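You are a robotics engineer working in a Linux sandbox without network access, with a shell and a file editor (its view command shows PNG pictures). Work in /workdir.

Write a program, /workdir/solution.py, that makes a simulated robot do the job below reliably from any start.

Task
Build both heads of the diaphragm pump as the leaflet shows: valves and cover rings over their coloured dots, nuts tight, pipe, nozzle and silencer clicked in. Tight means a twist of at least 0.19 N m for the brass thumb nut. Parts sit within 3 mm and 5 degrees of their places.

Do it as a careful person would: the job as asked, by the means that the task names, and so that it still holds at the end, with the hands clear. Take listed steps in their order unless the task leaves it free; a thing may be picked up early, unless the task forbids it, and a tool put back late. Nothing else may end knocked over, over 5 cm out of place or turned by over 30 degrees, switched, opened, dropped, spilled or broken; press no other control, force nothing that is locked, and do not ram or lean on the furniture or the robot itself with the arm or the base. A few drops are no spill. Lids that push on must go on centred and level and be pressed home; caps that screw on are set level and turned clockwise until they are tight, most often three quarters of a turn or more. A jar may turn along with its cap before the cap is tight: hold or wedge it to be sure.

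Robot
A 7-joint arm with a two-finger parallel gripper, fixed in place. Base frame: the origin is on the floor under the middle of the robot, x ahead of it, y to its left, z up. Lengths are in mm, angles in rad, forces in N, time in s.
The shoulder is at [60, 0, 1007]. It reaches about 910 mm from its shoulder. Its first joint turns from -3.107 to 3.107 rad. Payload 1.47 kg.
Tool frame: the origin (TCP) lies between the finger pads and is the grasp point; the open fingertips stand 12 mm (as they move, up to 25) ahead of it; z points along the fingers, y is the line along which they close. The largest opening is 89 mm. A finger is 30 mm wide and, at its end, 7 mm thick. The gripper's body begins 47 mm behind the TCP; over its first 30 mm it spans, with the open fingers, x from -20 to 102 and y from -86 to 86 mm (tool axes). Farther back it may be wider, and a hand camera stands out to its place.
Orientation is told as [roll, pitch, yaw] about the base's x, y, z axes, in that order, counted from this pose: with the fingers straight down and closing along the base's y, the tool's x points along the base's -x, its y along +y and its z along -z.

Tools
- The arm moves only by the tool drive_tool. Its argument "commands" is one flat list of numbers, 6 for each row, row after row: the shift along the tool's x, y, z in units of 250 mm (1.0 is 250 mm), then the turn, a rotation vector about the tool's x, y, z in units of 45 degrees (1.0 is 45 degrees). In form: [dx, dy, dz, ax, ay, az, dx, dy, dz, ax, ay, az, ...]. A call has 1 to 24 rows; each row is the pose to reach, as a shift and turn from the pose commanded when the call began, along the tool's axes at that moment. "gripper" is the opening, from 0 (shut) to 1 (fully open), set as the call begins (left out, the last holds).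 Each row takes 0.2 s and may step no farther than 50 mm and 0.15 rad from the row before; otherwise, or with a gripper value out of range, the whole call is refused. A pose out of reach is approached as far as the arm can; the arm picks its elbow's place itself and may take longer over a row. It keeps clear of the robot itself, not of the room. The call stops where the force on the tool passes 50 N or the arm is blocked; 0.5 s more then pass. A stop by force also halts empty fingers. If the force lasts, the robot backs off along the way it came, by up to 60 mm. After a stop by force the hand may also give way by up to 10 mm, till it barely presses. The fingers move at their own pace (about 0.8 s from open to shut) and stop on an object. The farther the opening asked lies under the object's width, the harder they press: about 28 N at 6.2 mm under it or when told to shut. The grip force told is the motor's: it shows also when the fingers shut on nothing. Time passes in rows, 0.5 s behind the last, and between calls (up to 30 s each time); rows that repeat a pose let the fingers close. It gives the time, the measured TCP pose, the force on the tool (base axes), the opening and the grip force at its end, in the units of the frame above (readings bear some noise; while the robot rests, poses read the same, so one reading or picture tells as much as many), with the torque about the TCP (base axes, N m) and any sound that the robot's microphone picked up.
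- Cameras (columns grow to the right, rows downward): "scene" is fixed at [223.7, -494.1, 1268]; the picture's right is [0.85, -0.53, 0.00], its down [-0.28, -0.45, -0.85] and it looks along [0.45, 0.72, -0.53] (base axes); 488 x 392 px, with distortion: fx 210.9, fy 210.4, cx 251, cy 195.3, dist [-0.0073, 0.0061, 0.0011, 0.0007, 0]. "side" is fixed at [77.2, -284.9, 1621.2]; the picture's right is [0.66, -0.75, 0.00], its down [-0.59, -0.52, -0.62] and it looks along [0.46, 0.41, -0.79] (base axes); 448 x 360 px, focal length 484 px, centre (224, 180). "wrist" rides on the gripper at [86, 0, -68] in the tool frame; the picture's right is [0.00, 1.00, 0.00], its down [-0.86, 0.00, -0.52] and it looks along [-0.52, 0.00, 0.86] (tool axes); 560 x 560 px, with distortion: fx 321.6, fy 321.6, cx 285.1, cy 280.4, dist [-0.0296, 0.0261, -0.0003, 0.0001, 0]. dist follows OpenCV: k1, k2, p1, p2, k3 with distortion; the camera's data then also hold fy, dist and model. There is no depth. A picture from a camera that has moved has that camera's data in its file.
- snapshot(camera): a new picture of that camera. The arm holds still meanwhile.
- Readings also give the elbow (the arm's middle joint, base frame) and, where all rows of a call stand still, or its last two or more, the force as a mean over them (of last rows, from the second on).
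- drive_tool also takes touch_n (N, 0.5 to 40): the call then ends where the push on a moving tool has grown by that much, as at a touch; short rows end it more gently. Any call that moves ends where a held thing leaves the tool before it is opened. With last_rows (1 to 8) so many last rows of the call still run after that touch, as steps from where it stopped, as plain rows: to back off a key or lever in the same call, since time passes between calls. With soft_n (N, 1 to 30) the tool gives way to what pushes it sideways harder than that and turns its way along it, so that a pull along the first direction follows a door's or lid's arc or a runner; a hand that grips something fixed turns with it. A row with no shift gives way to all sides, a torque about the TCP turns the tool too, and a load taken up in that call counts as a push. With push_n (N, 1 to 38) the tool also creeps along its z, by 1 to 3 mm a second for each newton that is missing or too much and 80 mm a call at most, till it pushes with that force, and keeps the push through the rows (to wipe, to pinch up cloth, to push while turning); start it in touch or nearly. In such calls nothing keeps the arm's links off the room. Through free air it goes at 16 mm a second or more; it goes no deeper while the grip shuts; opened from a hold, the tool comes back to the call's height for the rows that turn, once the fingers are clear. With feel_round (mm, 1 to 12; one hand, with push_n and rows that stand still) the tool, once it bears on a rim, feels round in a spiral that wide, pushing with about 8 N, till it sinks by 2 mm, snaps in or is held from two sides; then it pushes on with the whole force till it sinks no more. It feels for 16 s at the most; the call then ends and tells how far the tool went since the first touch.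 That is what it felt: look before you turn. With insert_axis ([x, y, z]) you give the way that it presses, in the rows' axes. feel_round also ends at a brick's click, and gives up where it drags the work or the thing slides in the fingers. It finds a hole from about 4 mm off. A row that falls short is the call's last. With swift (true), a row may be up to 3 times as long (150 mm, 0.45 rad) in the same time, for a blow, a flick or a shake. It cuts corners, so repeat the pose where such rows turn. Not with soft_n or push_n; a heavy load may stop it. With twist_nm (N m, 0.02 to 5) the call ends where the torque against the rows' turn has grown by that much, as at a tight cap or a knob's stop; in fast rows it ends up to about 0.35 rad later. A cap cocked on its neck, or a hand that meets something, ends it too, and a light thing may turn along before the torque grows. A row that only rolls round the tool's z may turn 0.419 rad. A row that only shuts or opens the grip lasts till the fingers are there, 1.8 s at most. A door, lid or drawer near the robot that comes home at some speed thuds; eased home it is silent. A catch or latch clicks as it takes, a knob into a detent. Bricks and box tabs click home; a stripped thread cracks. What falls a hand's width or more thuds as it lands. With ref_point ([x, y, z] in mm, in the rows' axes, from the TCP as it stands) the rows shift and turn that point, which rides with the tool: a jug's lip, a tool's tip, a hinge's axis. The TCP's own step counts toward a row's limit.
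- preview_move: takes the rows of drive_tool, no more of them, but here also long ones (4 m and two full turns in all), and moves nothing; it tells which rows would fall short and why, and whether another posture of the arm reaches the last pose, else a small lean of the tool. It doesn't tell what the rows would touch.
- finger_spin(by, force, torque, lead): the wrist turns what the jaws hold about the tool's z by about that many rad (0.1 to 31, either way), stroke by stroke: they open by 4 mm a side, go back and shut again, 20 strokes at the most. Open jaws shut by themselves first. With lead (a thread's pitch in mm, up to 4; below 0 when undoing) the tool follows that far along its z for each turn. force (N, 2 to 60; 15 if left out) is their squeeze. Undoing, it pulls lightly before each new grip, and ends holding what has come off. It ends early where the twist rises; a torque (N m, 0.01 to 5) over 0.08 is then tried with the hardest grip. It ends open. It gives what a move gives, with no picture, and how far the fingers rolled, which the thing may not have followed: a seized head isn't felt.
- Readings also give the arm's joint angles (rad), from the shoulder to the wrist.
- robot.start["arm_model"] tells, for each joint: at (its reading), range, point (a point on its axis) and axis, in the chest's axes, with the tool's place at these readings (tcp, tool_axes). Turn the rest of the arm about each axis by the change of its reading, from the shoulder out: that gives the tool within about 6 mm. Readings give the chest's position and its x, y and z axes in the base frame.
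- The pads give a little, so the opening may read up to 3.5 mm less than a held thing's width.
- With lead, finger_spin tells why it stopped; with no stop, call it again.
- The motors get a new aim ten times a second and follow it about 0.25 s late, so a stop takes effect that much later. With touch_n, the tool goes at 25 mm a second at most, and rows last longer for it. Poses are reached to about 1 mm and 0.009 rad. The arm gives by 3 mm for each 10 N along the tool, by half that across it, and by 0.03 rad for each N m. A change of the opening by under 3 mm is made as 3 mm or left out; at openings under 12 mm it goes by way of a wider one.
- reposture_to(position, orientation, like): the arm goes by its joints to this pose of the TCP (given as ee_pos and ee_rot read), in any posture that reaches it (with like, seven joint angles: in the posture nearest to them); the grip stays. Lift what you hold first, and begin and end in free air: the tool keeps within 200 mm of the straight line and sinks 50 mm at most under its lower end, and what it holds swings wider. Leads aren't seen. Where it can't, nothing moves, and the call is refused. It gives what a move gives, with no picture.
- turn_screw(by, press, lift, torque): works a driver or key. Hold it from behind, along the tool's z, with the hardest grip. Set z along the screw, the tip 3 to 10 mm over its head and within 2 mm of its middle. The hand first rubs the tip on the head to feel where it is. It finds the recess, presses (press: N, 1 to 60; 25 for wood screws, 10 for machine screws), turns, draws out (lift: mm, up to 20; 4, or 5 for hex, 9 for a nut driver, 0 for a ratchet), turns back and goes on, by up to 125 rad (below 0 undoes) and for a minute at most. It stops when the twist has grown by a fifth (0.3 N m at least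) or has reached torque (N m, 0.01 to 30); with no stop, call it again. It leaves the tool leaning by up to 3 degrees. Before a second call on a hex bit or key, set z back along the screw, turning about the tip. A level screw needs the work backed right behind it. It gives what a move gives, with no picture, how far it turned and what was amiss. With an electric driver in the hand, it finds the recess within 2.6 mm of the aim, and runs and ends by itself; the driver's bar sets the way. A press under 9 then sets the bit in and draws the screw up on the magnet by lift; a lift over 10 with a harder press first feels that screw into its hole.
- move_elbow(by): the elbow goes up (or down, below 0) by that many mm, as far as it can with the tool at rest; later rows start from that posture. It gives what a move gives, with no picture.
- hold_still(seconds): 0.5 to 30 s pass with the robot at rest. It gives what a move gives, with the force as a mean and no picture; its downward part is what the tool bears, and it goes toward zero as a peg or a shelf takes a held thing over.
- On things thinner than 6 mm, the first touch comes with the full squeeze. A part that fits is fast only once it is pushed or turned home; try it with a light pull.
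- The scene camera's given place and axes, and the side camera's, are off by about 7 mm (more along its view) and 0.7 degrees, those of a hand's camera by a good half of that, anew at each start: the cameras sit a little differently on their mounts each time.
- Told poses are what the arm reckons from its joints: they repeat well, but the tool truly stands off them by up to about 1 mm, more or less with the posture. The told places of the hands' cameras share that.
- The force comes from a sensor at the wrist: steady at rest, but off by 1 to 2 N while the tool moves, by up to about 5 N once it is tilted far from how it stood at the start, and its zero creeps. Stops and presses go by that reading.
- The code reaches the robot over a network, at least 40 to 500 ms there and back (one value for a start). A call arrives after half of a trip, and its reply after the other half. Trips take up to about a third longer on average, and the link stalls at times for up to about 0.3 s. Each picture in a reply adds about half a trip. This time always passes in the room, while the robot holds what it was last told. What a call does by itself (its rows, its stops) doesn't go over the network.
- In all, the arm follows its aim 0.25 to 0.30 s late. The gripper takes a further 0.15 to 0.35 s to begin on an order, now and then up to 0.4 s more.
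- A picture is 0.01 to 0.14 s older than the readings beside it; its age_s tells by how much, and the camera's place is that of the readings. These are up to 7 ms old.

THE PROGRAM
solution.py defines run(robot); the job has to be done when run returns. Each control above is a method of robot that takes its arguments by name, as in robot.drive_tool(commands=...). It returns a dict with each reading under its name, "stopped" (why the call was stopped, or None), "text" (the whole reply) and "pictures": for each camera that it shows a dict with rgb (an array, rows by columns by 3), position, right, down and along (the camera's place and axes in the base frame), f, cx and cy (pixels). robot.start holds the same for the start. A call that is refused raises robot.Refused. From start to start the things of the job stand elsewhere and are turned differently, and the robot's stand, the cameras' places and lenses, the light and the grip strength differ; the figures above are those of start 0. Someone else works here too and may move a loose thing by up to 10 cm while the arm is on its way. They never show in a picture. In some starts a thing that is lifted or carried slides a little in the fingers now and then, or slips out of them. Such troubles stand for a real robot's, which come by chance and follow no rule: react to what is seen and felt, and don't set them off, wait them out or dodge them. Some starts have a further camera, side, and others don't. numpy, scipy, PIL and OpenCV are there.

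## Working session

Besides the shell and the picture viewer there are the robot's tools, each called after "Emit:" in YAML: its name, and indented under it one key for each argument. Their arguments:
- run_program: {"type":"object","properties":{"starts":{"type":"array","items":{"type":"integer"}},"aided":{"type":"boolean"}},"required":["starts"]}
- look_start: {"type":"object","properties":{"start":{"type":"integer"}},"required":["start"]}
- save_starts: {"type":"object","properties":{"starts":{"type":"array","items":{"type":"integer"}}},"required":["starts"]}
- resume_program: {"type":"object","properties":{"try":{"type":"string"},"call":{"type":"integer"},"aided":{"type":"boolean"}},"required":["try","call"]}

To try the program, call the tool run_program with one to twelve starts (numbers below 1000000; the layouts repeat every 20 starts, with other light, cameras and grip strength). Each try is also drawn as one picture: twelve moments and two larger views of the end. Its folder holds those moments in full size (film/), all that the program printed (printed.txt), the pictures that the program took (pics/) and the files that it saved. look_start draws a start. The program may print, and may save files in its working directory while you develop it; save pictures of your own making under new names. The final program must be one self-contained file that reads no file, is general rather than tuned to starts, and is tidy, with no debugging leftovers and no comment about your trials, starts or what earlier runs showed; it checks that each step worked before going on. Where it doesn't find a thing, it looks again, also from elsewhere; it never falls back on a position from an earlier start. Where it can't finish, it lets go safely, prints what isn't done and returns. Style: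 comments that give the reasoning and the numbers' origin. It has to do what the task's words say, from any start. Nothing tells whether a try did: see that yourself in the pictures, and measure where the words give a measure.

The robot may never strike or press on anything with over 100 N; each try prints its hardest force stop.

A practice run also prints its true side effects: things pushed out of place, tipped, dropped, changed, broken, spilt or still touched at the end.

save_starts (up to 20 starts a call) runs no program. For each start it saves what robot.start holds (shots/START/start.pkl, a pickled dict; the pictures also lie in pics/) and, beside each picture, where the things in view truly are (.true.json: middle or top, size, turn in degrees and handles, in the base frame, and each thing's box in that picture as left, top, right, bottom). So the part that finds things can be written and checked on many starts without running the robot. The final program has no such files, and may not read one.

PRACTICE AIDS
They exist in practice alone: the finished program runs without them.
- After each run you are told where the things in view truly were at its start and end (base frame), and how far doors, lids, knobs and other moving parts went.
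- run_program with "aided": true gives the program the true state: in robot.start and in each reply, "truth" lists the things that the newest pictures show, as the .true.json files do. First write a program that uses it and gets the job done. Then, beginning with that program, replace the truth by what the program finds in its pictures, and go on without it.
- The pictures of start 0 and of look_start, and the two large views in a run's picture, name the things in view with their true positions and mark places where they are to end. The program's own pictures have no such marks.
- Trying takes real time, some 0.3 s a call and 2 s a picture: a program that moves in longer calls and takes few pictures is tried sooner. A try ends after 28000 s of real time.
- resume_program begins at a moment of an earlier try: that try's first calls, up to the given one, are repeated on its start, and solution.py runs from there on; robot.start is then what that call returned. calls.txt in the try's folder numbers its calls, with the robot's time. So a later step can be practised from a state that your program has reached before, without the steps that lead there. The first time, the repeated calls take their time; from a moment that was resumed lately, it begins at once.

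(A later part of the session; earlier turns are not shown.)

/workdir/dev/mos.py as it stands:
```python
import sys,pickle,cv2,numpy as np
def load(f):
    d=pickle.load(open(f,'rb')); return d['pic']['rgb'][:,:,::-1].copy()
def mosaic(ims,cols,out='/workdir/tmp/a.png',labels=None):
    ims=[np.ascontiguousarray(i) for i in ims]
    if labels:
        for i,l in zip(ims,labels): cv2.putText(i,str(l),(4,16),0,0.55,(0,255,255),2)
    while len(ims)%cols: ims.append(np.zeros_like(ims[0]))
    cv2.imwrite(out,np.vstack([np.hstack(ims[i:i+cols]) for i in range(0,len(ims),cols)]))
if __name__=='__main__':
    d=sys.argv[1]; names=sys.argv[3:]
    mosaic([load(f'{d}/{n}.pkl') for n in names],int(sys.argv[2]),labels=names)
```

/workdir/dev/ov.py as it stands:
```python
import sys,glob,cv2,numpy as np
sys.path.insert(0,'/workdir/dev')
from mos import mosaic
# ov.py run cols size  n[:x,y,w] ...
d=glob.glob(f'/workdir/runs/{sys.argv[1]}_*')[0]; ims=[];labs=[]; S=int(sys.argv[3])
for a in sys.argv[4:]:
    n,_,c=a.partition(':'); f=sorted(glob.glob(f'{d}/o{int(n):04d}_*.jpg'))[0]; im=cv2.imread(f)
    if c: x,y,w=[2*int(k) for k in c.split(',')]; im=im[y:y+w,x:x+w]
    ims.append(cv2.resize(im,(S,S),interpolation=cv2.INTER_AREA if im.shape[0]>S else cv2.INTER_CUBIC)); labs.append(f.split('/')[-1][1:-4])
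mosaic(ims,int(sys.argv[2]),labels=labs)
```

```bash
cd /workdir; d=$(ls -d runs/* | tail -1); grep -v "   drive" $d/log.txt | grep -v "^\[[0-9]*\] *[0-9.]*$" | grep -v "seen\|held0" | cut -c1-700; grep "limit" $d/log.txt
```

```text
[11] cover lifted [-0.03 -0.04 -0.54] 0.663
[15] cover held [-0.08 -0.07 -0.51] [ 0.11  0.07 -0.1 ] 0.705 312 [0.14 0.08 0.09 0.   0.   0.  ]
[15] cover target [ 0.09  0.25  0.   -0.   -0.    0.01] 0.97 95 [0.1  0.08 0.   0.   0.   0.  ]
[16] cover miss [ 0.18 -0.56 40.58] [-0.5 -0.2 -3.4] [0.02, -0.09, 0.0] 335.3 
[17] cover push [ 0.08 -0.66 29.48] [-0.3  0.  -3.3] [-0.01, -0.06, 0.01] 336.6 
[18] cover push [ 0.33 -0.35 19.68] [-0.4  0.3 -3.5] [-0.05, -0.06, 0.01] 337.9 
[21] cover after [-0.19 -0.67  0.06  0.   -0.   -0.  ] 0.912
[31] cover lifted [ 0.03  0.05 -0.39] 0.703
[35] cover held [ 0.01 -0.07 -0.31] [ 0.06  0.04 -0.14] 0.704 312 [0.14 0.08 0.09 0.   0.   0.  ]
[35] cover target [ 0.17  0.08  0.   -0.   -0.    0.03] 0.922 60 [0.12 0.09 0.   0.   0.   0.  ]
[36] cover miss [ 0.24 -0.72 41.13] [-0.2  0.1 -3.2] [-0.03, -0.05, 0.02] 364.8 
[37] cover push [ 0.24 -0.32 30.43] [ 0.1 -0.1 -3. ] [0.0, 0.0, 0.02] 366.0 
[38] cover push [ 0.24 -0.52 20.23] [-0.5 -0.1 -3.4] [0.01, -0.09, 0.01] 367.3 
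[41] cover after [-0.32 -0.8   0.09  0.    0.    0.  ] 0.921
[51] nut lifted [-0.72 -0.12  0.57] 0.844
[55] nut held [ 0.51 -0.09 -0.47] [-0.08  0.84  0.  ] 0.806 72 [1.07 0.16 0.81 0.01 0.02 0.  ]
[55] nut target [-0.45 -0.75  0.    0.   -0.   -0.04] 0.782 252 [0.06 0.06 0.   0.   0.   0.  ]
[56] nut miss [ 0.44 -0.29 13.13] [-0.6  0.3 -0.9] [-0.05, -0.1, 0.0] 392.2 
[57] nut push [0.73 0.17 8.93] [-1.2  1.   1.8] [0.02, -0.05, 0.01] 393.5 
[58] nut push [0.07 0.96 6.03] [-0.8  2.  -1.8] [0.0, -0.04, 0.0] 394.8 
[59] nut spin [-0.21  1.04  1.73] [-0.3  0.  -0.3] [-0.02, -0.04, 0.01] 460.3 fingers rolled: 19.024 | strokes: 7
[59] clock: 460.3 | ee_pos: [421.3, -151.3, 868.1] | ee_rot: [-0.005, 0.01, -0.01] | contact_force: [-0.3, 0.0, -0.3] | mean force: [-0.29, 0.07, -0.27] | ft_torque: [-0.02, -0.04, 0.01] | finger_gap: 38.0 | grasp_force: 0.0 | joint angles: [-0.405, -0.105, 0.01, 2.464, -0.009, 0.789, 2.765] | elbow: [80.0, -8.0, 1303.8] | chest position: [0.2, -0.2, 1007.1] | chest axes: [[1.0, 0.0, 0.0], [0.0, 1.0, 0.0], [0.0, 0.0, 1.0]] | stops so far: 1, the hardest at 50 N | fingers rolled: 19.024 | strokes: 7
[60] nut spin [ 0.1   0.85 -0.47] [-0.4 -0.4 -0.3] [0.05, -0.06, 0.01] 523.8 fingers rolled: 15.708 | strokes: 6
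[61] nut spin [ 0.69  0.81 -2.07] [-0.3 -0.2 -0.6] [0.03, -0.06, 0.01] 559.5 fingers rolled: 3.124 | strokes: 4 | stopped: the twist at the wrist rose to the torque asked for
[64] nut after [ 0.39  0.68 -0.01 -0.    0.   -0.  ] 0.925
[74] nut lifted [-0.01  0.03 -0.04] 0.859
[78] nut held [ 0.28 -0.13 -0.42] [ 0.14  0.23 -0.  ] 0.786 71 [1.08 0.16 0.84 0.01 0.02 0.  ]
[78] nut target [ 0.05 -0.6  -0.    0.   -0.   -0.29] 0.898 245 [0.05 0.06 0.   0.   0.   0.  ]
[79] nut miss [-0.52 -0.06 12.9 ] [-0.3 -0.2 -1. ] [0.02, -0.06, 0.02] 583.2 
[80] nut push [-0.19  0.26  7.  ] [-0.5  1.3 -1.1] [0.07, -0.08, 0.02] 584.5 
[81] nut push [-0.42  0.64  6.1 ] [-2.7  0.9  3.7] [0.06, 0.0, 0.02] 585.8 
[82] nut spin [0.5  0.68 3.7 ] [-0.8  0.1 -0.4] [-0.03, -0.14, 0.01] 651.0 fingers rolled: 18.85 | strokes: 7
[82] clock: 651.0 | ee_pos: [409.8, -82.0, 870.2] | ee_rot: [0.012, 0.008, 0.166] | contact_force: [-0.8, 0.1, -0.4] | mean force: [-0.78, -0.19, -0.52] | ft_torque: [-0.03, -0.14, 0.01] | finger_gap: 37.6 | grasp_force: 0.0 | joint angles: [-0.431, -0.218, 0.197, 2.567, 0.072, 0.803, 2.688] | elbow: [52.1, 14.8, 1304.0] | chest position: [0.2, -0.2, 1007.1] | chest axes: [[1.0, 0.0, 0.0], [0.0, 1.0, 0.0], [0.0, 0.0, 1.0]] | stops so far: 1, the hardest at 50 N | fingers rolled: 18.85 | strokes: 7
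[83] nut spin [0.49 0.8  0.01] [-0.7 -0.6 -0.6] [0.08, -0.11, 0.02] 715.2 fingers rolled: 15.708 | strokes: 6
[84] nut spin [ 0.1   1.14 -0.59] [-0.9 -0.6 -0.8] [0.08, -0.14, 0.01] 741.0 fingers rolled: 2.321 | strokes: 3 | stopped: the twist at the wrist rose to the torque asked for
[87] nut after [-0.3   0.03  0.39  0.   -0.   -0.  ] 0.887
[97] nut lifted [-0.12  0.04  0.23] 0.928
[101] nut held [ 0.45 -0.02 -0.52] [0.14 0.37 0.  ] 0.855 69 [1.1  0.15 0.85 0.01 0.02 0.  ]
[101] nut target [-0.31 -0.79 -0.    0.   -0.    0.23] 0.838 260 [0.05 0.06 0.   0.   0.   0.  ]
[102] nut miss [ 0.07  0.2  12.97] [-1.  -0.6 -1. ] [0.08, -0.17, 0.01] 766.4 
[103] nut push [0.11 0.19 7.07] [-1.1 -0.4 -0.8] [0.07, -0.16, 0.02] 767.7 
[104] nut push [-0.13  0.7   5.97] [-4.5  0.4  4.8] [0.12, -0.11, 0.01] 769.0 
[105] nut spin [0.05 0.6  3.46] [-1.1 -0.5 -0.2] [0.08, -0.19, 0.01] 835.4 fingers rolled: 18.85 | strokes: 7
[105] clock: 835.4 | ee_pos: [530.0, -133.4, 870.5] | ee_rot: [0.009, 0.014, 0.155] | contact_force: [-1.1, -0.5, -0.2] | mean force: [-1.14, -0.56, -0.59] | ft_torque: [0.08, -0.19, 0.01] | finger_gap: 37.6 | grasp_force: 0.1 | joint angles: [0.038, 0.202, -0.328, 2.094, 0.087, 0.876, 2.646] | elbow: [168.0, -13.1, 1284.2] | chest position: [0.2, -0.2, 1007.1] | chest axes: [[1.0, 0.0, 0.0], [0.0, 1.0, 0.0], [0.0, 0.0, 1.0]] | stops so far: 1, the hardest at 50 N | fingers rolled: 18.85 | strokes: 7
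[106] nut spin [0.3  0.83 0.37] [-1.  -1.1 -0.2] [0.18, -0.17, 0.02] 898.6 fingers rolled: 15.708 | strokes: 6
[107] nut spin [0.33 1.21 0.37] [-0.8 -0.9 -0.6] [0.13, -0.14, 0.02] 924.6 fingers rolled: 2.426 | strokes: 3 | stopped: the twist at the wrist rose to the torque asked for
[110] nut after [-0.14  0.33  0.05 -0.    0.    0.  ] 0.887
[121] nut lifted [-1.   -0.12  0.52] 0.763
[125] nut held [-0.21 -0.06 -0.51] [ 0.04  0.06 -0.  ] 0.797 69 [1.12 0.16 0.87 0.01 0.02 0.  ]
[125] nut target [-0.16 -1.04 -0.    0.    0.    0.27] 0.945 253 [0.05 0.06 0.   0.   0.   0.  ]
[126] nut miss [ 0.77  0.53 13.15] [-1.1 -0.6 -1.1] [0.1, -0.18, 0.02] 954.5 
[127] nut push [0.81 0.68 8.85] [-2.7 -0.4  3.3] [0.1, -0.09, 0.02] 955.8 
[128] nut push [0.71 0.68 8.75] [-3.  -0.2  4. ] [0.08, -0.06, 0.03] 957.1 
[129] nut spin [1.67 1.2  2.96] [-1.  -1.3 -0.3] [0.19, -0.16, 0.02] 1021.9 fingers rolled: 18.85 | strokes: 7
[130] nut spin [1.5  0.96 1.16] [-0.9 -1.1 -0.2] [0.17, -0.16, 0.03] 1085.9 fingers rolled: 15.533 | strokes: 6
[131] nut spin [-0.6   1.03  0.44] [-0.8 -1.1 -0.5] [0.16, -0.14, 0.04] 1120.8 fingers rolled: 3.194 | strokes: 4 | stopped: the twist at the wrist rose to the torque asked for
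[134] nut after [ 0.49  0.82  0.06 -0.    0.   -0.  ] 0.887
[144] pipe lifted [-0.55 -0.18  1.6 ] 0.638
[148] pipe held [-0.8  -0.4  -0.03] [ 0.37 -0.56 -0.28] 0.727 74 [0.38 0.23 0.73 0.01 0.01 0.  ]
[148] pipe target [ 0.04 -0.64 -0.    0.   -0.    0.31] 0.854 219 [0.05 0.05 0.   0.   0.   0.  ]
[149] pipe miss [-0.08 -0.25 15.3 ] [-0.9 -0.7 -1.6] [0.11, -0.15, 0.03] 1145.1 
[150] pipe push [ 0.61 -0.42 12.7 ] [-4.6 -0.2  7.4] [0.21, -0.16, 0.12] 1146.4 
[151] pipe push [ 0.66 -0.59 12.7 ] [-2.1 -1.1  5.6] [0.12, 0.09, 0.03] 1147.7 
[152] pipe push15 [ 0.66 -0.79 12.6 ] [-7.5  0.  14.1] [0.26, -0.19, 0.07] 1148.9 
[153] pipe push25 [ 1.67 -3.71 11.6 ] [-11.6  -2.8  23.4] [0.16, 0.02, 0.09] 1150.2 
[154] pipe push38 [ 0.42  0.13 -5.4 ] [-10.8   1.7  18.3] [0.19, -0.08, -0.03] 1151.5 
[158] pipe after [ 0.15 -0.14  3.02  0.    0.   -0.  ] 0.786
[168] noz lifted [1.72 0.38 8.01] 0.552
[172] noz held [-0.25 -0.15 -1.04] [-0.02 -1.93 -0.  ] 1.0 33 [0.53 0.31 0.86 0.01 0.02 0.  ]
[172] noz target [-0.36 -0.47  0.   -0.   -0.   -0.1 ] 0.94 181 [0.06 0.08 0.   0.   0.   0.  ]
[173] noz miss [ 0.43 -0.21 16.18] [-1.  -1.2 -0.6] [0.17, -0.16, 0.03] 1176.9 
[174] noz push [ 0.93 -0.11 11.28] [-5.7  0.5 10.2] [0.22, 0.0, 0.03] 1178.2 
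[175] noz push [ 0.93 -0.01 11.28] [-4.7  0.1  8.3] [0.21, 0.0, 0.03] 1179.4 
[176] noz push15 [ 0.93 -0.01 11.18] [-7.6  1.4 15. ] [0.22, 0.09, 0.02] 1180.7 
[177] noz push25 [ 1.11  0.03 11.18] [-10.7   2.3  24.4] [0.22, 0.18, 0.02] 1182.0 
[178] noz push38 [ 1.05  0.15 10.78] [-17.4   6.5  38.1] [0.37, 0.47, 0.0] 1183.3 
[182] noz after [ 0.34 -0.11 -3.44 -0.    0.    0.  ] 0.251
[192] sil lifted [-1.44 -0.18  0.36] 0.902
[196] sil held [-1.58 -0.18  0.6 ] [ 0.22 -0.19  0.  ] 0.739 46 [1.29 0.23 0.67 0.01 0.02 0.  ]
[196] sil target [-0.26 -0.76 -0.    0.    0.    0.26] 0.932 187 [0.06 0.08 0.   0.   0.   0.  ]
[197] sil miss [ 1.13 -0.75 16.77] [-1.  -1.1 -1.1] [0.16, -0.15, 0.03] 1209.6 
[198] sil push [ 0.63 -0.25 11.37] [-5.6 -0.6  8.8] [0.25, 0.01, 0.02] 1210.9 
[199] sil push [ 0.63 -0.15 11.27] [-5.6 -0.2  8.5] [0.2, -0.02, 0.02] 1212.2 
[200] sil push15 [ 0.64 -0.16 11.27] [-8.8  0.3 15.8] [0.24, 0.2, 0.02] 1213.5 
[201] sil push25 [ 1.54  0.04 10.77] [-13.2   1.6  26.1] [0.26, 0.4, 0.01] 1214.8 
[202] sil push38 [ 2.17 -1.83  7.46] [-14.9   0.2  32.8] [0.21, 0.51, 0.03] 1216.1 
[206] sil after [ 0.21  0.13  0.29 -0.    0.   -0.  ] 0.893
```

```bash
cd /workdir; ls runs; ls -l --time-style=full-iso runs/008_start1 | awk '{print $7,$9}' | cut -c1-8,19- | sed -n 2,12p; python3 dev/ov.py 008 4 440 15 55:170,200,220 64:170,150,220 148:130,130,300 158:100,60,360 172:170,180,220 182:170,150,220 206:130,110,300
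```

```text
002_start1
003_start1
004_start1
005_start1
006_start1
007_start1
008_start1
00:00:00 calls.txt
22:13:04 film
00:00:00 film.png
22:12:39 log.txt
21:37:00 o0006_cover_seen.jpg
21:37:06 o0011_cover_lift.jpg
21:37:15 o0015_cover_aim.jpg
21:37:21 o0021_cover_after.jpg
21:37:26 o0026_cover_seen.jpg
21:37:33 o0031_cover_lift.jpg
21:37:42 o0035_cover_aim.jpg
```

View /workdir/tmp/a.png

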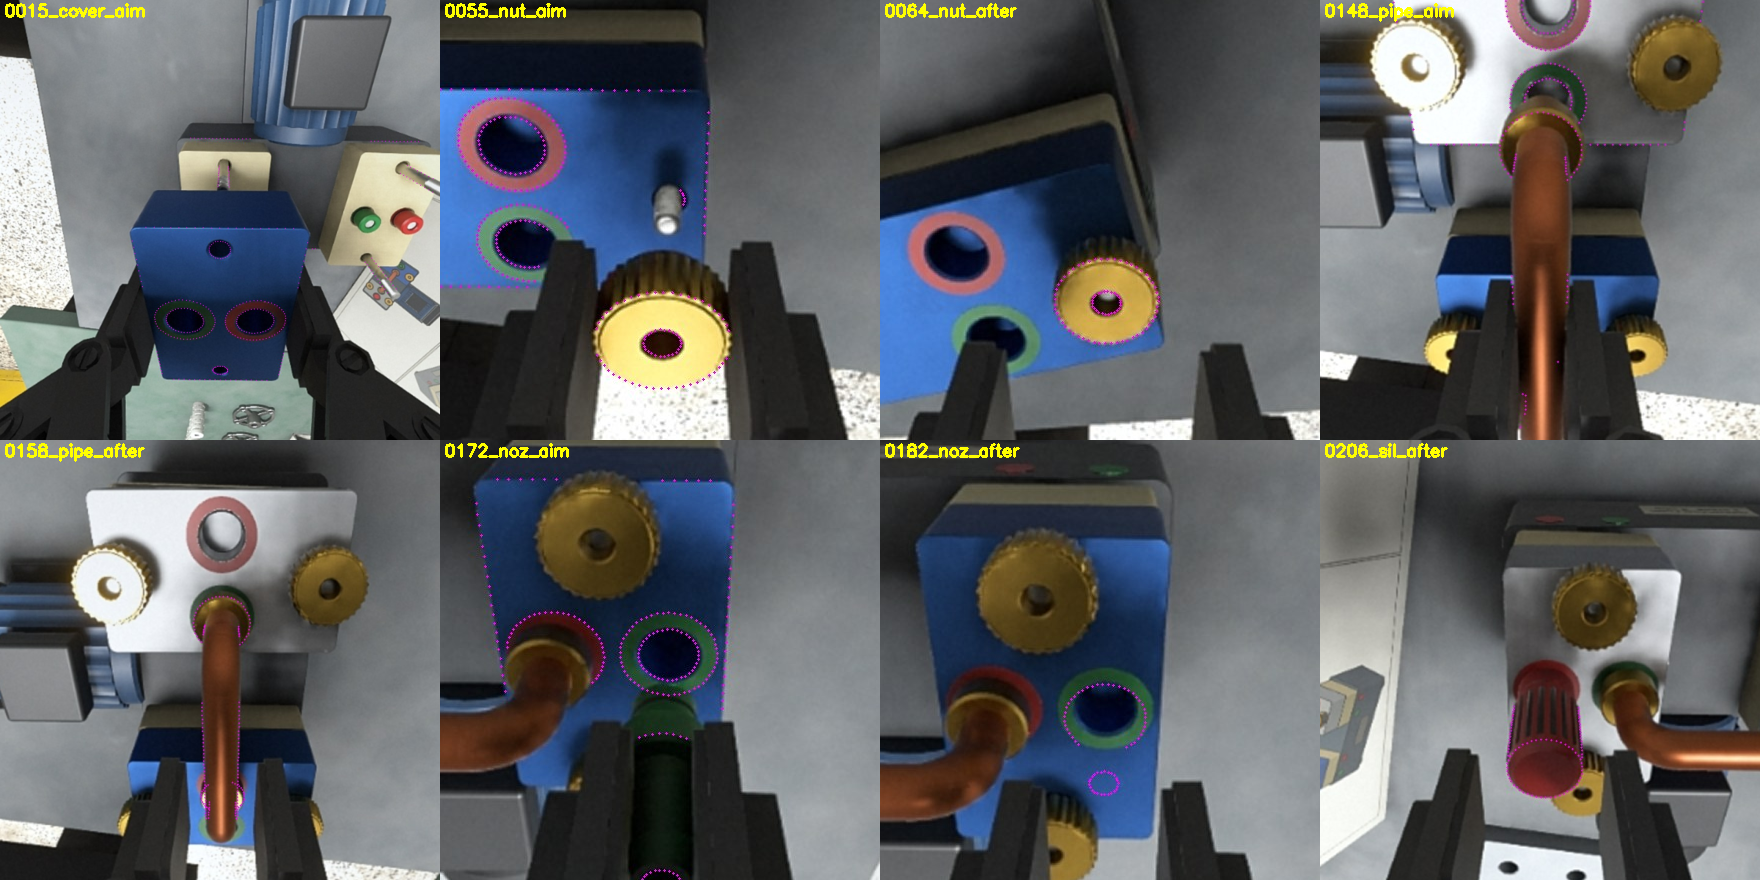

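```bash
cd /workdir; ls -l --time-style=+%T runs/008_start1/o*.jpg | awk '{printf "%s %s; ", $6, substr($7,19,16)}'; echo; ls runs/008_start1/film; grep "^\[17[89]\]\|^\[18[01]\]\|^\[15[4-7]\]\|^\[20[2-5]\]" runs/008_start1/log.txt | cut -c1-200; python3 - <<'EOF'
import cv2,glob
im=cv2.imread('runs/008_start1/film.png'); print(im.shape)
h=im.shape[0]; cv2.imwrite('tmp/a.png',im[int(h*0.55):])
EOF
```

```text
21:37:00 006_cover_seen.j; 21:37:06 011_cover_lift.j; 21:37:15 015_cover_aim.jp; 21:37:21 021_cover_after.; 21:37:26 026_cover_seen.j; 21:37:33 031_cover_lift.j; 21:37:42 035_cover_aim.jp; 21:37:51 041_cover_after.; 21:37:56 046_nut_seen.jpg; 21:38:00 051_nut_lift.jpg; 21:38:07 055_nut_aim.jpg; 21:45:20 064_nut_after.jp; 21:45:25 069_nut_seen.jpg; 21:45:30 074_nut_lift.jpg; 21:45:36 078_nut_aim.jpg; 21:52:28 087_nut_after.jp; 21:52:33 092_nut_seen.jpg; 21:52:38 097_nut_lift.jpg; 21:52:44 101_nut_aim.jpg; 22:00:13 110_nut_after.jp; 22:00:20 116_nut_seen.jpg; 22:00:25 121_nut_lift.jpg; 22:00:33 125_nut_aim.jpg; 22:08:38 134_nut_after.jp; 22:08:42 139_pipe_seen.jp; 22:08:47 144_pipe_lift.jp; 22:08:52 148_pipe_aim.jpg; 22:09:46 158_pipe_after.j; 22:09:50 163_noz_seen.jpg; 22:09:55 168_noz_lift.jpg; 22:10:04 172_noz_aim.jpg; 22:11:19 182_noz_after.jp; 22:11:24 187_sil_seen.jpg; 22:11:29 192_sil_lift.jpg; 22:11:35 196_sil_aim.jpg; 22:12:39 206_sil_after.jp; 
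00_0s.png
01_26s.png
02_77s.png
03_103s.png
04_147s.png
05_185s.png
06_255s.png
07_319s.png
08_460s.png
09_715s.png
10_1086s.png
11_1221s.png
[154]    drive 3 {'push_n': 38} [ 471.73 -107.44  879.14] [-10.8   1.7  18.3] 11.6 
[154] pipe push38 [ 0.42  0.13 -5.4 ] [-10.8   1.7  18.3] [0.19, -0.08, -0.03] 1151.5 
[155]    drive 2 {} [ 471.73 -107.44  879.14] [-11.    1.8  18.5] 11.6 
[156]    drive 1 {'gripper': 0.23595505617977527} [ 471.63 -107.34  879.44] [-1.  -0.9 -0.3] 20.4 
[157]    drive 3 {} [ 472.23 -107.84  914.94] [-0.7 -1.1 -0.3] 20.4 
[178]    drive 3 {'push_n': 38} [ 403.74 -119.19  884.31] [-17.4   6.5  38.1] 12.0 
[178] noz push38 [ 1.05  0.15 10.78] [-17.4   6.5  38.1] [0.37, 0.47, 0.0] 1183.3 
[179]    drive 2 {} [ 403.74 -119.19  884.31] [-17.6   6.5  38.1] 12.0 
[180]    drive 1 {'gripper': 0.2247191011235955} [ 404.14 -119.69  886.01] [-2.2 -1.2  2.1] 20.4 
[181]    drive 3 {} [ 403.04 -119.09  910.91] [-1.  -1.2 -0.7] 20.4 heard: thud
[202]    drive 3 {'push_n': 38} [540.98 -99.28 891.46] [-14.9   0.2  32.8] 22.4 
[202] sil push38 [ 2.17 -1.83  7.46] [-14.9   0.2  32.8] [0.21, 0.51, 0.03] 1216.1 
[203]    drive 2 {} [540.58 -98.88 889.26] [-14.3  -0.1  30.1] 22.0 
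[204]    drive 1 {'gripper': 0.34831460674157305} [540.68 -98.78 889.16] [-0.7 -1.3 -0.4] 30.4 
[205]    drive 3 {} [539.88 -97.18 916.96] [-0.9 -1.2 -0.7] 30.8 
(1000, 1280, 3)
```

View /workdir/tmp/a.png

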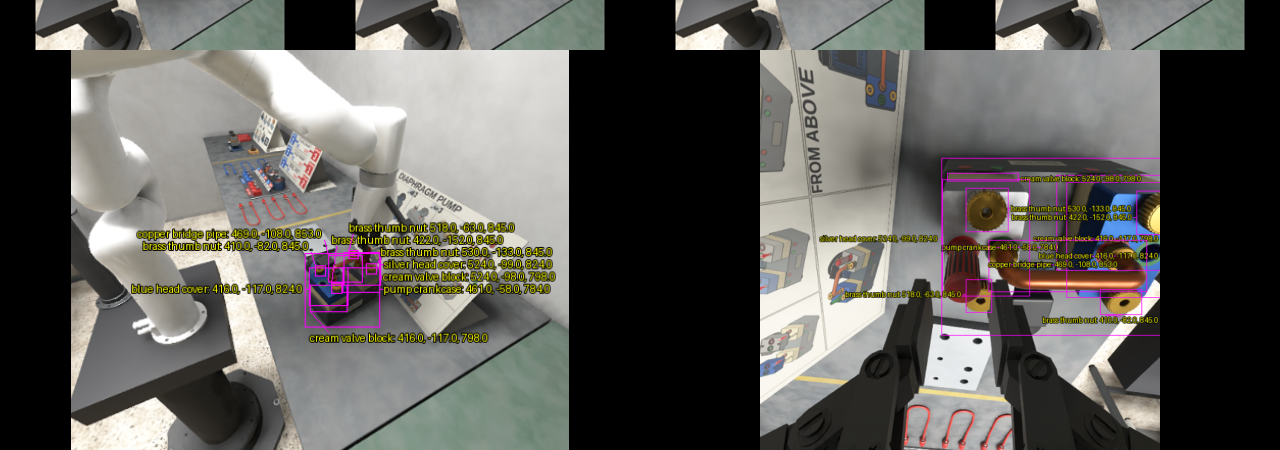

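```bash
cd /workdir; ls; ls src dev runs; wc -l src/* dev/*.py; cat src/10_geometry.py
```

```text
dev
pics
runs
shots
solution.py
src
start0
tmp
dev:
base.py
build.sh
devhead.py
dims.py
mos.py
off.py
ov.py
t1.py
t2.py
vis.py

runs:
002_start1
003_start1
004_start1
005_start1
006_start1
007_start1
008_start1

src:
10_geometry.py
20_kit.py
30_vision.py
40_arm.py
  147 src/10_geometry.py
   52 src/20_kit.py
  161 src/30_vision.py
  128 src/40_arm.py
   42 dev/base.py
   23 dev/devhead.py
   82 dev/dims.py
   12 dev/mos.py
   27 dev/off.py
   10 dev/ov.py
   51 dev/t1.py
   58 dev/t2.py
   62 dev/vis.py
  855 total
import cv2
import numpy as np
from scipy.spatial.transform import Rotation

PI = np.pi


# ---------------------------------------------------------------------------
# Poses (4 x 4 matrices; mm and rad)
# ---------------------------------------------------------------------------

def pose_of(position, rotation):
    pose = np.eye(4)
    pose[:3, :3], pose[:3, 3] = rotation, position
    return pose


def frame(x=0.0, y=0.0, z=0.0, yaw=0.0):
    """An upright frame."""
    return pose_of((x, y, z), Rotation.from_euler("z", yaw).as_matrix())


def twist(step):
    """A shift and a rotation vector, six numbers, as a pose."""
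    return pose_of(step[:3], Rotation.from_rotvec(step[3:]).as_matrix())


def inverse(pose):
    return pose_of(-pose[:3, :3].T @ pose[:3, 3], pose[:3, :3].T)


def apply(pose, points):
    return np.asarray(points, float) @ pose[:3, :3].T + pose[:3, 3]


def raised(pose, height):
    return frame(z=height) @ pose


def yaw_of(pose):
    return np.arctan2(pose[1, 0], pose[0, 0])


def lean_of(pose):
    """The angle between a frame's z and the vertical."""
    return np.arccos(np.clip(pose[2, 2], -1, 1))


def apart(a, b):
    """The level distance between two poses."""
    return np.linalg.norm(a[:2, 3] - b[:2, 3])


def wrap(angle):
    return (angle + PI) % (2 * PI) - PI


def unit(vectors):
    return vectors / np.maximum(np.linalg.norm(vectors, axis=-1, keepdims=True), 1e-9)


# ---------------------------------------------------------------------------
# Shapes: edges to match with a picture, and solids that hide or obstruct
# ---------------------------------------------------------------------------
# An edge is (points, tangents, radius). With a radius it is one side of a
# tube's outline, which moves round the tube with the viewpoint.

def ring(x, y, z, radius, start=0.0, end=2 * PI):
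    count = max(6, int((8 + 1.6 * radius) * (end - start) / PI))
    angle = start + (np.arange(count) + 0.5) * (end - start) / count
    c, s = np.cos(angle), np.sin(angle)
    return [(np.c_[x + radius * c, y + radius * s, np.full(count, z)],
             np.c_[-s, c, 0 * c], np.zeros(count))]


def line(a, b, radius=0.0, spacing=2.5):
    a, b = np.array(a, float), np.array(b, float)
    count = max(3, int(np.linalg.norm(b - a) / spacing))
    share = (np.arange(count)[:, None] + 0.5) / count
    return [(a + (b - a) * share, np.tile(unit(b - a), (count, 1)), np.full(count, radius))]


def tube(a, b, radius, spacing=1.5):
    return line(a, b, radius, spacing) + line(b, a, radius, spacing)


def rectangle(half_x, half_y, z, corner):
    """The four straight sides of a rectangle with rounded corners."""
    x, y = half_x - corner, half_y - corner
    return [edge for s in (-1, 1)
            for edge in line((-x, s * half_y, z), (x, s * half_y, z))
            + line((s * half_x, -y, z), (s * half_x, y, z))]


def box(low, high):
    return [(False, np.array(low, float), np.array(high, float))]


def post(x, y, bottom, top, radius):
    return [(True, np.array([x - radius, y - radius, bottom], float),
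             np.array([x + radius, y + radius, top], float))]


class Shape:
    def __init__(self, edges, solids):
        self.points, self.tangents, self.radii = (
            np.concatenate([edge[i] for edge in edges or ring(0, 0, 0, 0)]) for i in range(3))
        self.solids = solids

    def outline(self, eye):
        """The edge points as seen from eye (in the shape's own frame)."""
        toward = eye - self.points
        toward -= self.tangents * np.sum(toward * self.tangents, axis=1, keepdims=True)
        sine = self.radii[:, None] / np.linalg.norm(toward, axis=1, keepdims=True)
        toward = unit(toward)
        across = np.cross(self.tangents, toward) * np.sqrt(np.maximum(1 - sine ** 2, 0))
        return self.points + self.radii[:, None] * (toward * sine + across)

    def hides(self, points, eye, grow):
        """Whether the sight lines from points to eye cross a solid, grown by some mm."""
        ray = eye - points
        ray = np.where(np.abs(ray) < 1e-9, 1e-9, ray)
        hidden = np.zeros(len(points), bool)
        for is_round, low, high in self.solids:
            first, second = (low - grow - points) / ray, (high + grow - points) / ray
            enter = np.minimum(first, second).max(axis=1)
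            leave = np.maximum(first, second).min(axis=1)
            if is_round:
                offset = points[:, :2] - (low + high)[:2] / 2
                radius = (high[0] - low[0]) / 2 + grow
                a, b = np.sum(ray[:, :2] ** 2, axis=1), np.sum(offset * ray[:, :2], axis=1)
                root = np.sqrt(np.maximum(b * b - a * (np.sum(offset ** 2, axis=1) - radius ** 2), 0))
                enter, leave = np.maximum(enter, (-b - root) / a), np.minimum(leave, (root - b) / a)
            hidden |= np.minimum(leave, 1) > np.maximum(enter, 0)
        return hidden

    def distance(self, points):
        """How far each point (in the shape's own frame) is from the solids; below 0 inside."""
        nearest = np.full(len(points), np.inf)
        for is_round, low, high in self.solids:
            offset, half = np.abs(points - (low + high) / 2), (high - low) / 2
            out = offset - half
            if is_round:
                out = np.c_[np.hypot(offset[:, 0], offset[:, 1]) - half[0], out[:, 2]]
            nearest = np.minimum(nearest, np.linalg.norm(np.maximum(out, 0), axis=1)
                                 + np.minimum(out.max(axis=1), 0))
        return nearest
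```

```bash
cd /workdir; cat src/20_kit.py src/30_vision.py
```

```text
# ---------------------------------------------------------------------------
# The kit. Sizes were measured by fitting these shapes to close pictures.
# ---------------------------------------------------------------------------

BENCH_Z = 720.0                 # first guess; the calibration measures it
DECK = 66.2                     # the crankcase's top face over the bench
STUD_TOP = 128.0
HEAD_X, STUD_Y, PORT_X = 55.0, 35.5, 14.0
BLOCK_H, COVER_H = 24.0, 28.0
TRAY_H = 17.0
SIDES = (-1, 1)

# The crankcase's frame: origin on the bench under the middle of the deck,
# x to the right as one faces the name plate, y toward the motor.
CASE = Shape(
    rectangle(88, 46, DECK, 9)
    + [edge for s in SIDES for radius in (5, 11) for edge in ring(s * HEAD_X, 0, DECK, radius)]
    + [edge for s in SIDES for t in SIDES
       for edge in tube((s * HEAD_X, t * STUD_Y, DECK + 4), (s * HEAD_X, t * STUD_Y, STUD_TOP - 2), 2.8, 3)],
    box((-88, -46, 0), (88, 46, DECK)) + box((-37, 46, 0), (37, 146, 78))
    + box((-22, 66, 70), (22, 116, 97))
    + [solid for s in SIDES for t in SIDES for solid in post(s * HEAD_X, t * STUD_Y, DECK, STUD_TOP, 2.8)])

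TRAY = Shape(rectangle(90, 56, TRAY_H, 6), box((-90, -56, 0), (90, 56, TRAY_H)))


def head_plate(height, port_radii):
    return Shape(
        rectangle(28, 44, height, 4)
        + [edge for s in SIDES for edge in ring(0, s * STUD_Y, height, 3.5)]
        + [edge for s in SIDES for radius in port_radii for edge in ring(s * PORT_X, 0, height, radius)],
        box((-28, -44, 0), (28, 44, height)))


# Each part's origin is the middle of the face that it rests on when fitted;
# stems and spigots reach below it.
BLOCK = head_plate(BLOCK_H, [7.3])
COVER = head_plate(COVER_H, [7.4, 12])       # the red ring is on +x
VALVE = Shape(ring(0, 0, 19.3, 7) + ring(0, 0, 1, 7) + tube((0, 0, 2), (0, 0, 18), 7),
              post(0, 0, 1, 19.3, 7))
NUT = Shape(ring(0, 0, 14.9, 12) + ring(0, 0, 14.9, 3.3), post(0, 0, 0, 14.9, 12))
DIAPHRAGM = Shape(ring(0, 0, 2, 23.1) + ring(0, 0, 10.5, 13.1),
                  post(0, 0, 0, 2, 23) + post(0, 0, 2, 10.5, 13))
PIPE = Shape(
    tube((-26, 0, 33), (26, 0, 33), 5.9)
    + [edge for s in SIDES for edge in ring(s * 41, 0, 5, 10) + tube((s * 41, 0, 8), (s * 41, 0, 19), 5.9)],
    box((-44, -4.2, 28.8), (44, 4.2, 37.2))
    + [solid for s in SIDES for solid in post(s * 41, 0, 0, 5, 10) + post(s * 41, 0, 5, 33, 5.9)])
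NOZZLE = Shape(ring(0, 0, 8.3, 10) + ring(0, 0, 33.5, 3.1), post(0, 0, 0, 8.3, 10) + post(0, 0, 8, 33.5, 5.5))
SILENCER = Shape(ring(0, 0, 42.5, 10.6) + tube((0, 0, 12), (0, 0, 39), 10.8), post(0, 0, 0, 42.5, 10.8))


# ---------------------------------------------------------------------------
# Fitting shapes to pictures
# ---------------------------------------------------------------------------

# The wrist camera's told place and axes in the tool frame, from comparing
# told camera poses with told tool poses.
MOUNT = pose_of((86.55, 0.0, -67.5), np.array(
    [[0, 1, 0], [-0.85568, 0, -0.5175], [-0.5175, 0, 0.85568]]).T)


class View:
    """A wrist picture, with the tool's pose and the hand's opening at that moment."""

    def __init__(self, picture, gap, correction):
        self.rgb = picture["rgb"].astype(np.float32)
        # The square root evens out edges in shadow and edges in light.
        self.tones = 20 * np.sqrt(self.rgb + 8)
        axes = np.column_stack([picture["right"], picture["down"], picture["along"]])
        self.told = pose_of(picture["position"], Rotation.from_matrix(axes).as_matrix())
        self.tool = self.told @ inverse(MOUNT)
        self.camera = self.told @ correction
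        self.gap = gap
        self.focal = np.array([picture["f"], picture.get("fy", picture["f"])])
        self.centre = np.array([picture["cx"], picture["cy"]]) - 0.5
        self.lens = np.array(picture.get("dist", np.zeros(5)), float)

    @property
    def eye(self):
        return self.camera[:3, 3]

    def project(self, points):
        local = (points - self.eye) @ self.camera[:3, :3]
        depth = np.maximum(local[..., 2], 1e-3)
        x, y = np.clip(local[..., 0] / depth, -2, 2), np.clip(local[..., 1] / depth, -2, 2)
        k1, k2, p1, p2, k3 = self.lens
        r2 = x * x + y * y
        radial = 1 + r2 * (k1 + r2 * (k2 + r2 * k3))
        return self.centre + self.focal * np.stack(
            [x * radial + 2 * p1 * x * y + p2 * (r2 + 2 * x * x),
             y * radial + 2 * p2 * x * y + p1 * (r2 + 2 * y * y)], axis=-1)

    def on_plane(self, pixels, z):
        """Where the rays through these pixels meet the level plane at z."""
        normal = (np.array(pixels, float).reshape(-1, 1, 2) - self.centre) / self.focal
        flat = cv2.undistortPoints(normal, np.eye(3), self.lens).reshape(-1, 2)
        rays = np.c_[flat, np.ones(len(flat))] @ self.camera[:3, :3].T
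        return self.eye + rays * ((z - self.eye[2]) / np.minimum(rays[:, 2], -1e-3))[:, None]

    def shows(self, points, others=()):
        """Whether points are in the frame and hidden neither by the hand nor by others."""
        pixels = self.project(points)
        seen = np.all((pixels > 5) & (pixels < np.array(self.rgb.shape[1::-1]) - 6), axis=1)
        for shape, pose in [(hand_shape(self.gap), self.tool), *others]:
            back = inverse(pose)
            seen &= ~shape.hides(apply(back, points), apply(back, self.eye), 0.8)
        return seen

    def edges_of(self, shape, pose, others=()):
        """The shape's visible edge points, their pixels and the edges' normals in the picture."""
        eye = apply(inverse(pose), self.eye)
        local = shape.outline(eye)
        points = apply(pose, local)
        seen = ~shape.hides(local, eye, -0.4) & self.shows(points, others)
        points, tangents = points[seen], shape.tangents[seen] @ pose[:3, :3].T
        pixels = self.project(points)
        along = unit(self.project(points + 0.2 * tangents) - pixels)
        return points, pixels, along[:, ::-1] * [1, -1]

    def find_edges(self, pixels, normals, reach):
        """Along each normal: the offset (px) and the strength of the likeliest edge."""
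        steps = np.arange(-reach - 1.5, reach + 1.51, 0.5)
        spots = pixels[:, None] + steps[:, None] * normals[:, None]
        along = (normals[:, ::-1] * [1, -1])[:, None]
        profile = sum(sample(self.tones, spots + side * along) for side in (-1, 0, 1)) / 3
        slope = np.sqrt(np.mean((profile[:, 2:] - profile[:, :-2]) ** 2, axis=2))
        middle, steps = slope[:, 1:-1], steps[2:-2]
        is_peak = (middle >= slope[:, :-2]) & (middle > slope[:, 2:])
        merit = is_peak * np.sqrt(middle) * np.exp(-0.5 * (steps / (0.8 * reach)) ** 2)
        rows, best = np.arange(len(pixels)), merit.argmax(axis=1)
        before, peak, after = (slope[rows, best + i] for i in range(3))
        fine = 0.25 * (before - after) / np.minimum(before - 2 * peak + after, -1e-6)
        return steps[best] + np.clip(fine, -0.5, 0.5), np.where(merit[rows, best] > 0, peak, 0)

    def matches(self, shape, pose, others, reach):
        """Points, their misses (px), their weights and the misses' slope by position."""
        points, pixels, normals = self.edges_of(shape, pose, others)
        if len(points) == 0:
            return points, np.zeros(0), np.zeros(0), points
        miss, strength = self.find_edges(pixels, normals, reach)
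        slope = np.column_stack([np.sum((self.project(points + 0.01 * axis) - pixels) * normals, axis=1)
                                 for axis in np.eye(3)]) / 0.01
        # The cameras' grain makes slopes of up to about 3.
        return points, miss, np.clip((strength - 3) / 5, 0, 1), slope


def sample(image, pixels, method=cv2.INTER_CUBIC):
    pixels = pixels.astype(np.float32)
    return cv2.remap(image, pixels[..., 0], pixels[..., 1], method, borderMode=cv2.BORDER_REPLICATE)


def motion_slope(points, slope, pivot):
    """The misses' slope by a shift and turn along the axes of the frame pivot."""
    axes = pivot[:3, :3]
    return np.c_[slope @ axes, np.cross(points - pivot[:3, 3], slope) @ axes]


def solve_robustly(slopes, misses, weights, scale, stiffness, pull):
    """The step that best explains the misses; those beyond scale (px) fade out (Cauchy)."""
    step = np.zeros(slopes.shape[1])
    for round_ in range(6):
        fade = weights / (1 + ((misses - slopes @ step) / (scale * (3 if round_ == 0 else 1))) ** 2)
        normal = slopes.T @ (slopes * fade[:, None]) + np.diag(stiffness)
        step = np.linalg.solve(normal, slopes.T @ (fade * misses) - stiffness * pull)
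    return step, normal


class Fit:
    """A shape's pose, refined from a guess on the edges in one picture.

    spread is how far the guess may be off (three shifts, three turns) along
    the axes of pivot, a frame given in the shape's own. share is the part of
    the visible edge that lies on an edge of the picture in the end.
    """

    def __init__(self, view, shape, guess, spread, others=(), pivot=np.eye(4), reaches=(5, 3, 2, 1.5)):
        stiffness = 1 / np.maximum(spread, 1e-5) ** 2
        self.pose, self.step = guess, np.zeros(6)
        for reach in reaches:
            points, miss, weight, slope = view.matches(shape, self.pose, others, reach)
            step, normal = solve_robustly(motion_slope(points, slope, self.pose @ pivot), miss, weight,
                                          max(0.5, reach / 3), stiffness, self.step)
            self.step += step
            self.pose = guess @ pivot @ twist(self.step) @ inverse(pivot)
        _, miss, weight, _ = view.matches(shape, self.pose, others, 2)
        self.count = len(miss)
        self.share = np.sum(weight * (np.abs(miss) < 0.9)) / max(self.count, 12)
        self.doubt = np.sqrt(np.diag(np.linalg.inv(normal)))


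def calibrate(views, pose, correction):
    """The camera's correction and the crankcase's pose that suit all the views at once."""
    # Expected errors: the mount 4 mm and 0.4 degrees; the crankcase stands
    # level; each told pose is good to 0.15 mm.
    spread = np.r_[4, 4, 4, 0.008, 0.008, 0.008, 20, 20, 20, 0.002, 0.002, 0.2, np.full(3 * len(views), 0.15)]
    total = np.zeros(len(spread))
    for reach in (7, 5, 4, 3, 2, 2, 1.5):
        slopes, misses, weights = [], [], []
        for i, view in enumerate(views):
            view.camera = frame(*total[12 + 3 * i:15 + 3 * i]) @ view.told @ correction @ twist(total[:6])
            points, miss, weight, slope = view.matches(CASE, pose @ twist(total[6:12]), (), reach)
            block = np.zeros((len(miss), len(spread)))
            block[:, :6] = -motion_slope(points, slope, view.camera)
            block[:, 6:12] = motion_slope(points, slope, pose @ twist(total[6:12]))
            block[:, 12 + 3 * i:15 + 3 * i] = -slope
            slopes.append(block), misses.append(miss), weights.append(weight)
        miss, weight = np.concatenate(misses), np.concatenate(weights)
        total += solve_robustly(np.vstack(slopes), miss, weight, max(0.5, reach / 3), spread ** -2, total)[0]
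    share = np.mean(weight * (np.abs(miss) < 0.9))
    return correction @ twist(total[:6]), pose @ twist(total[6:12]), share
```

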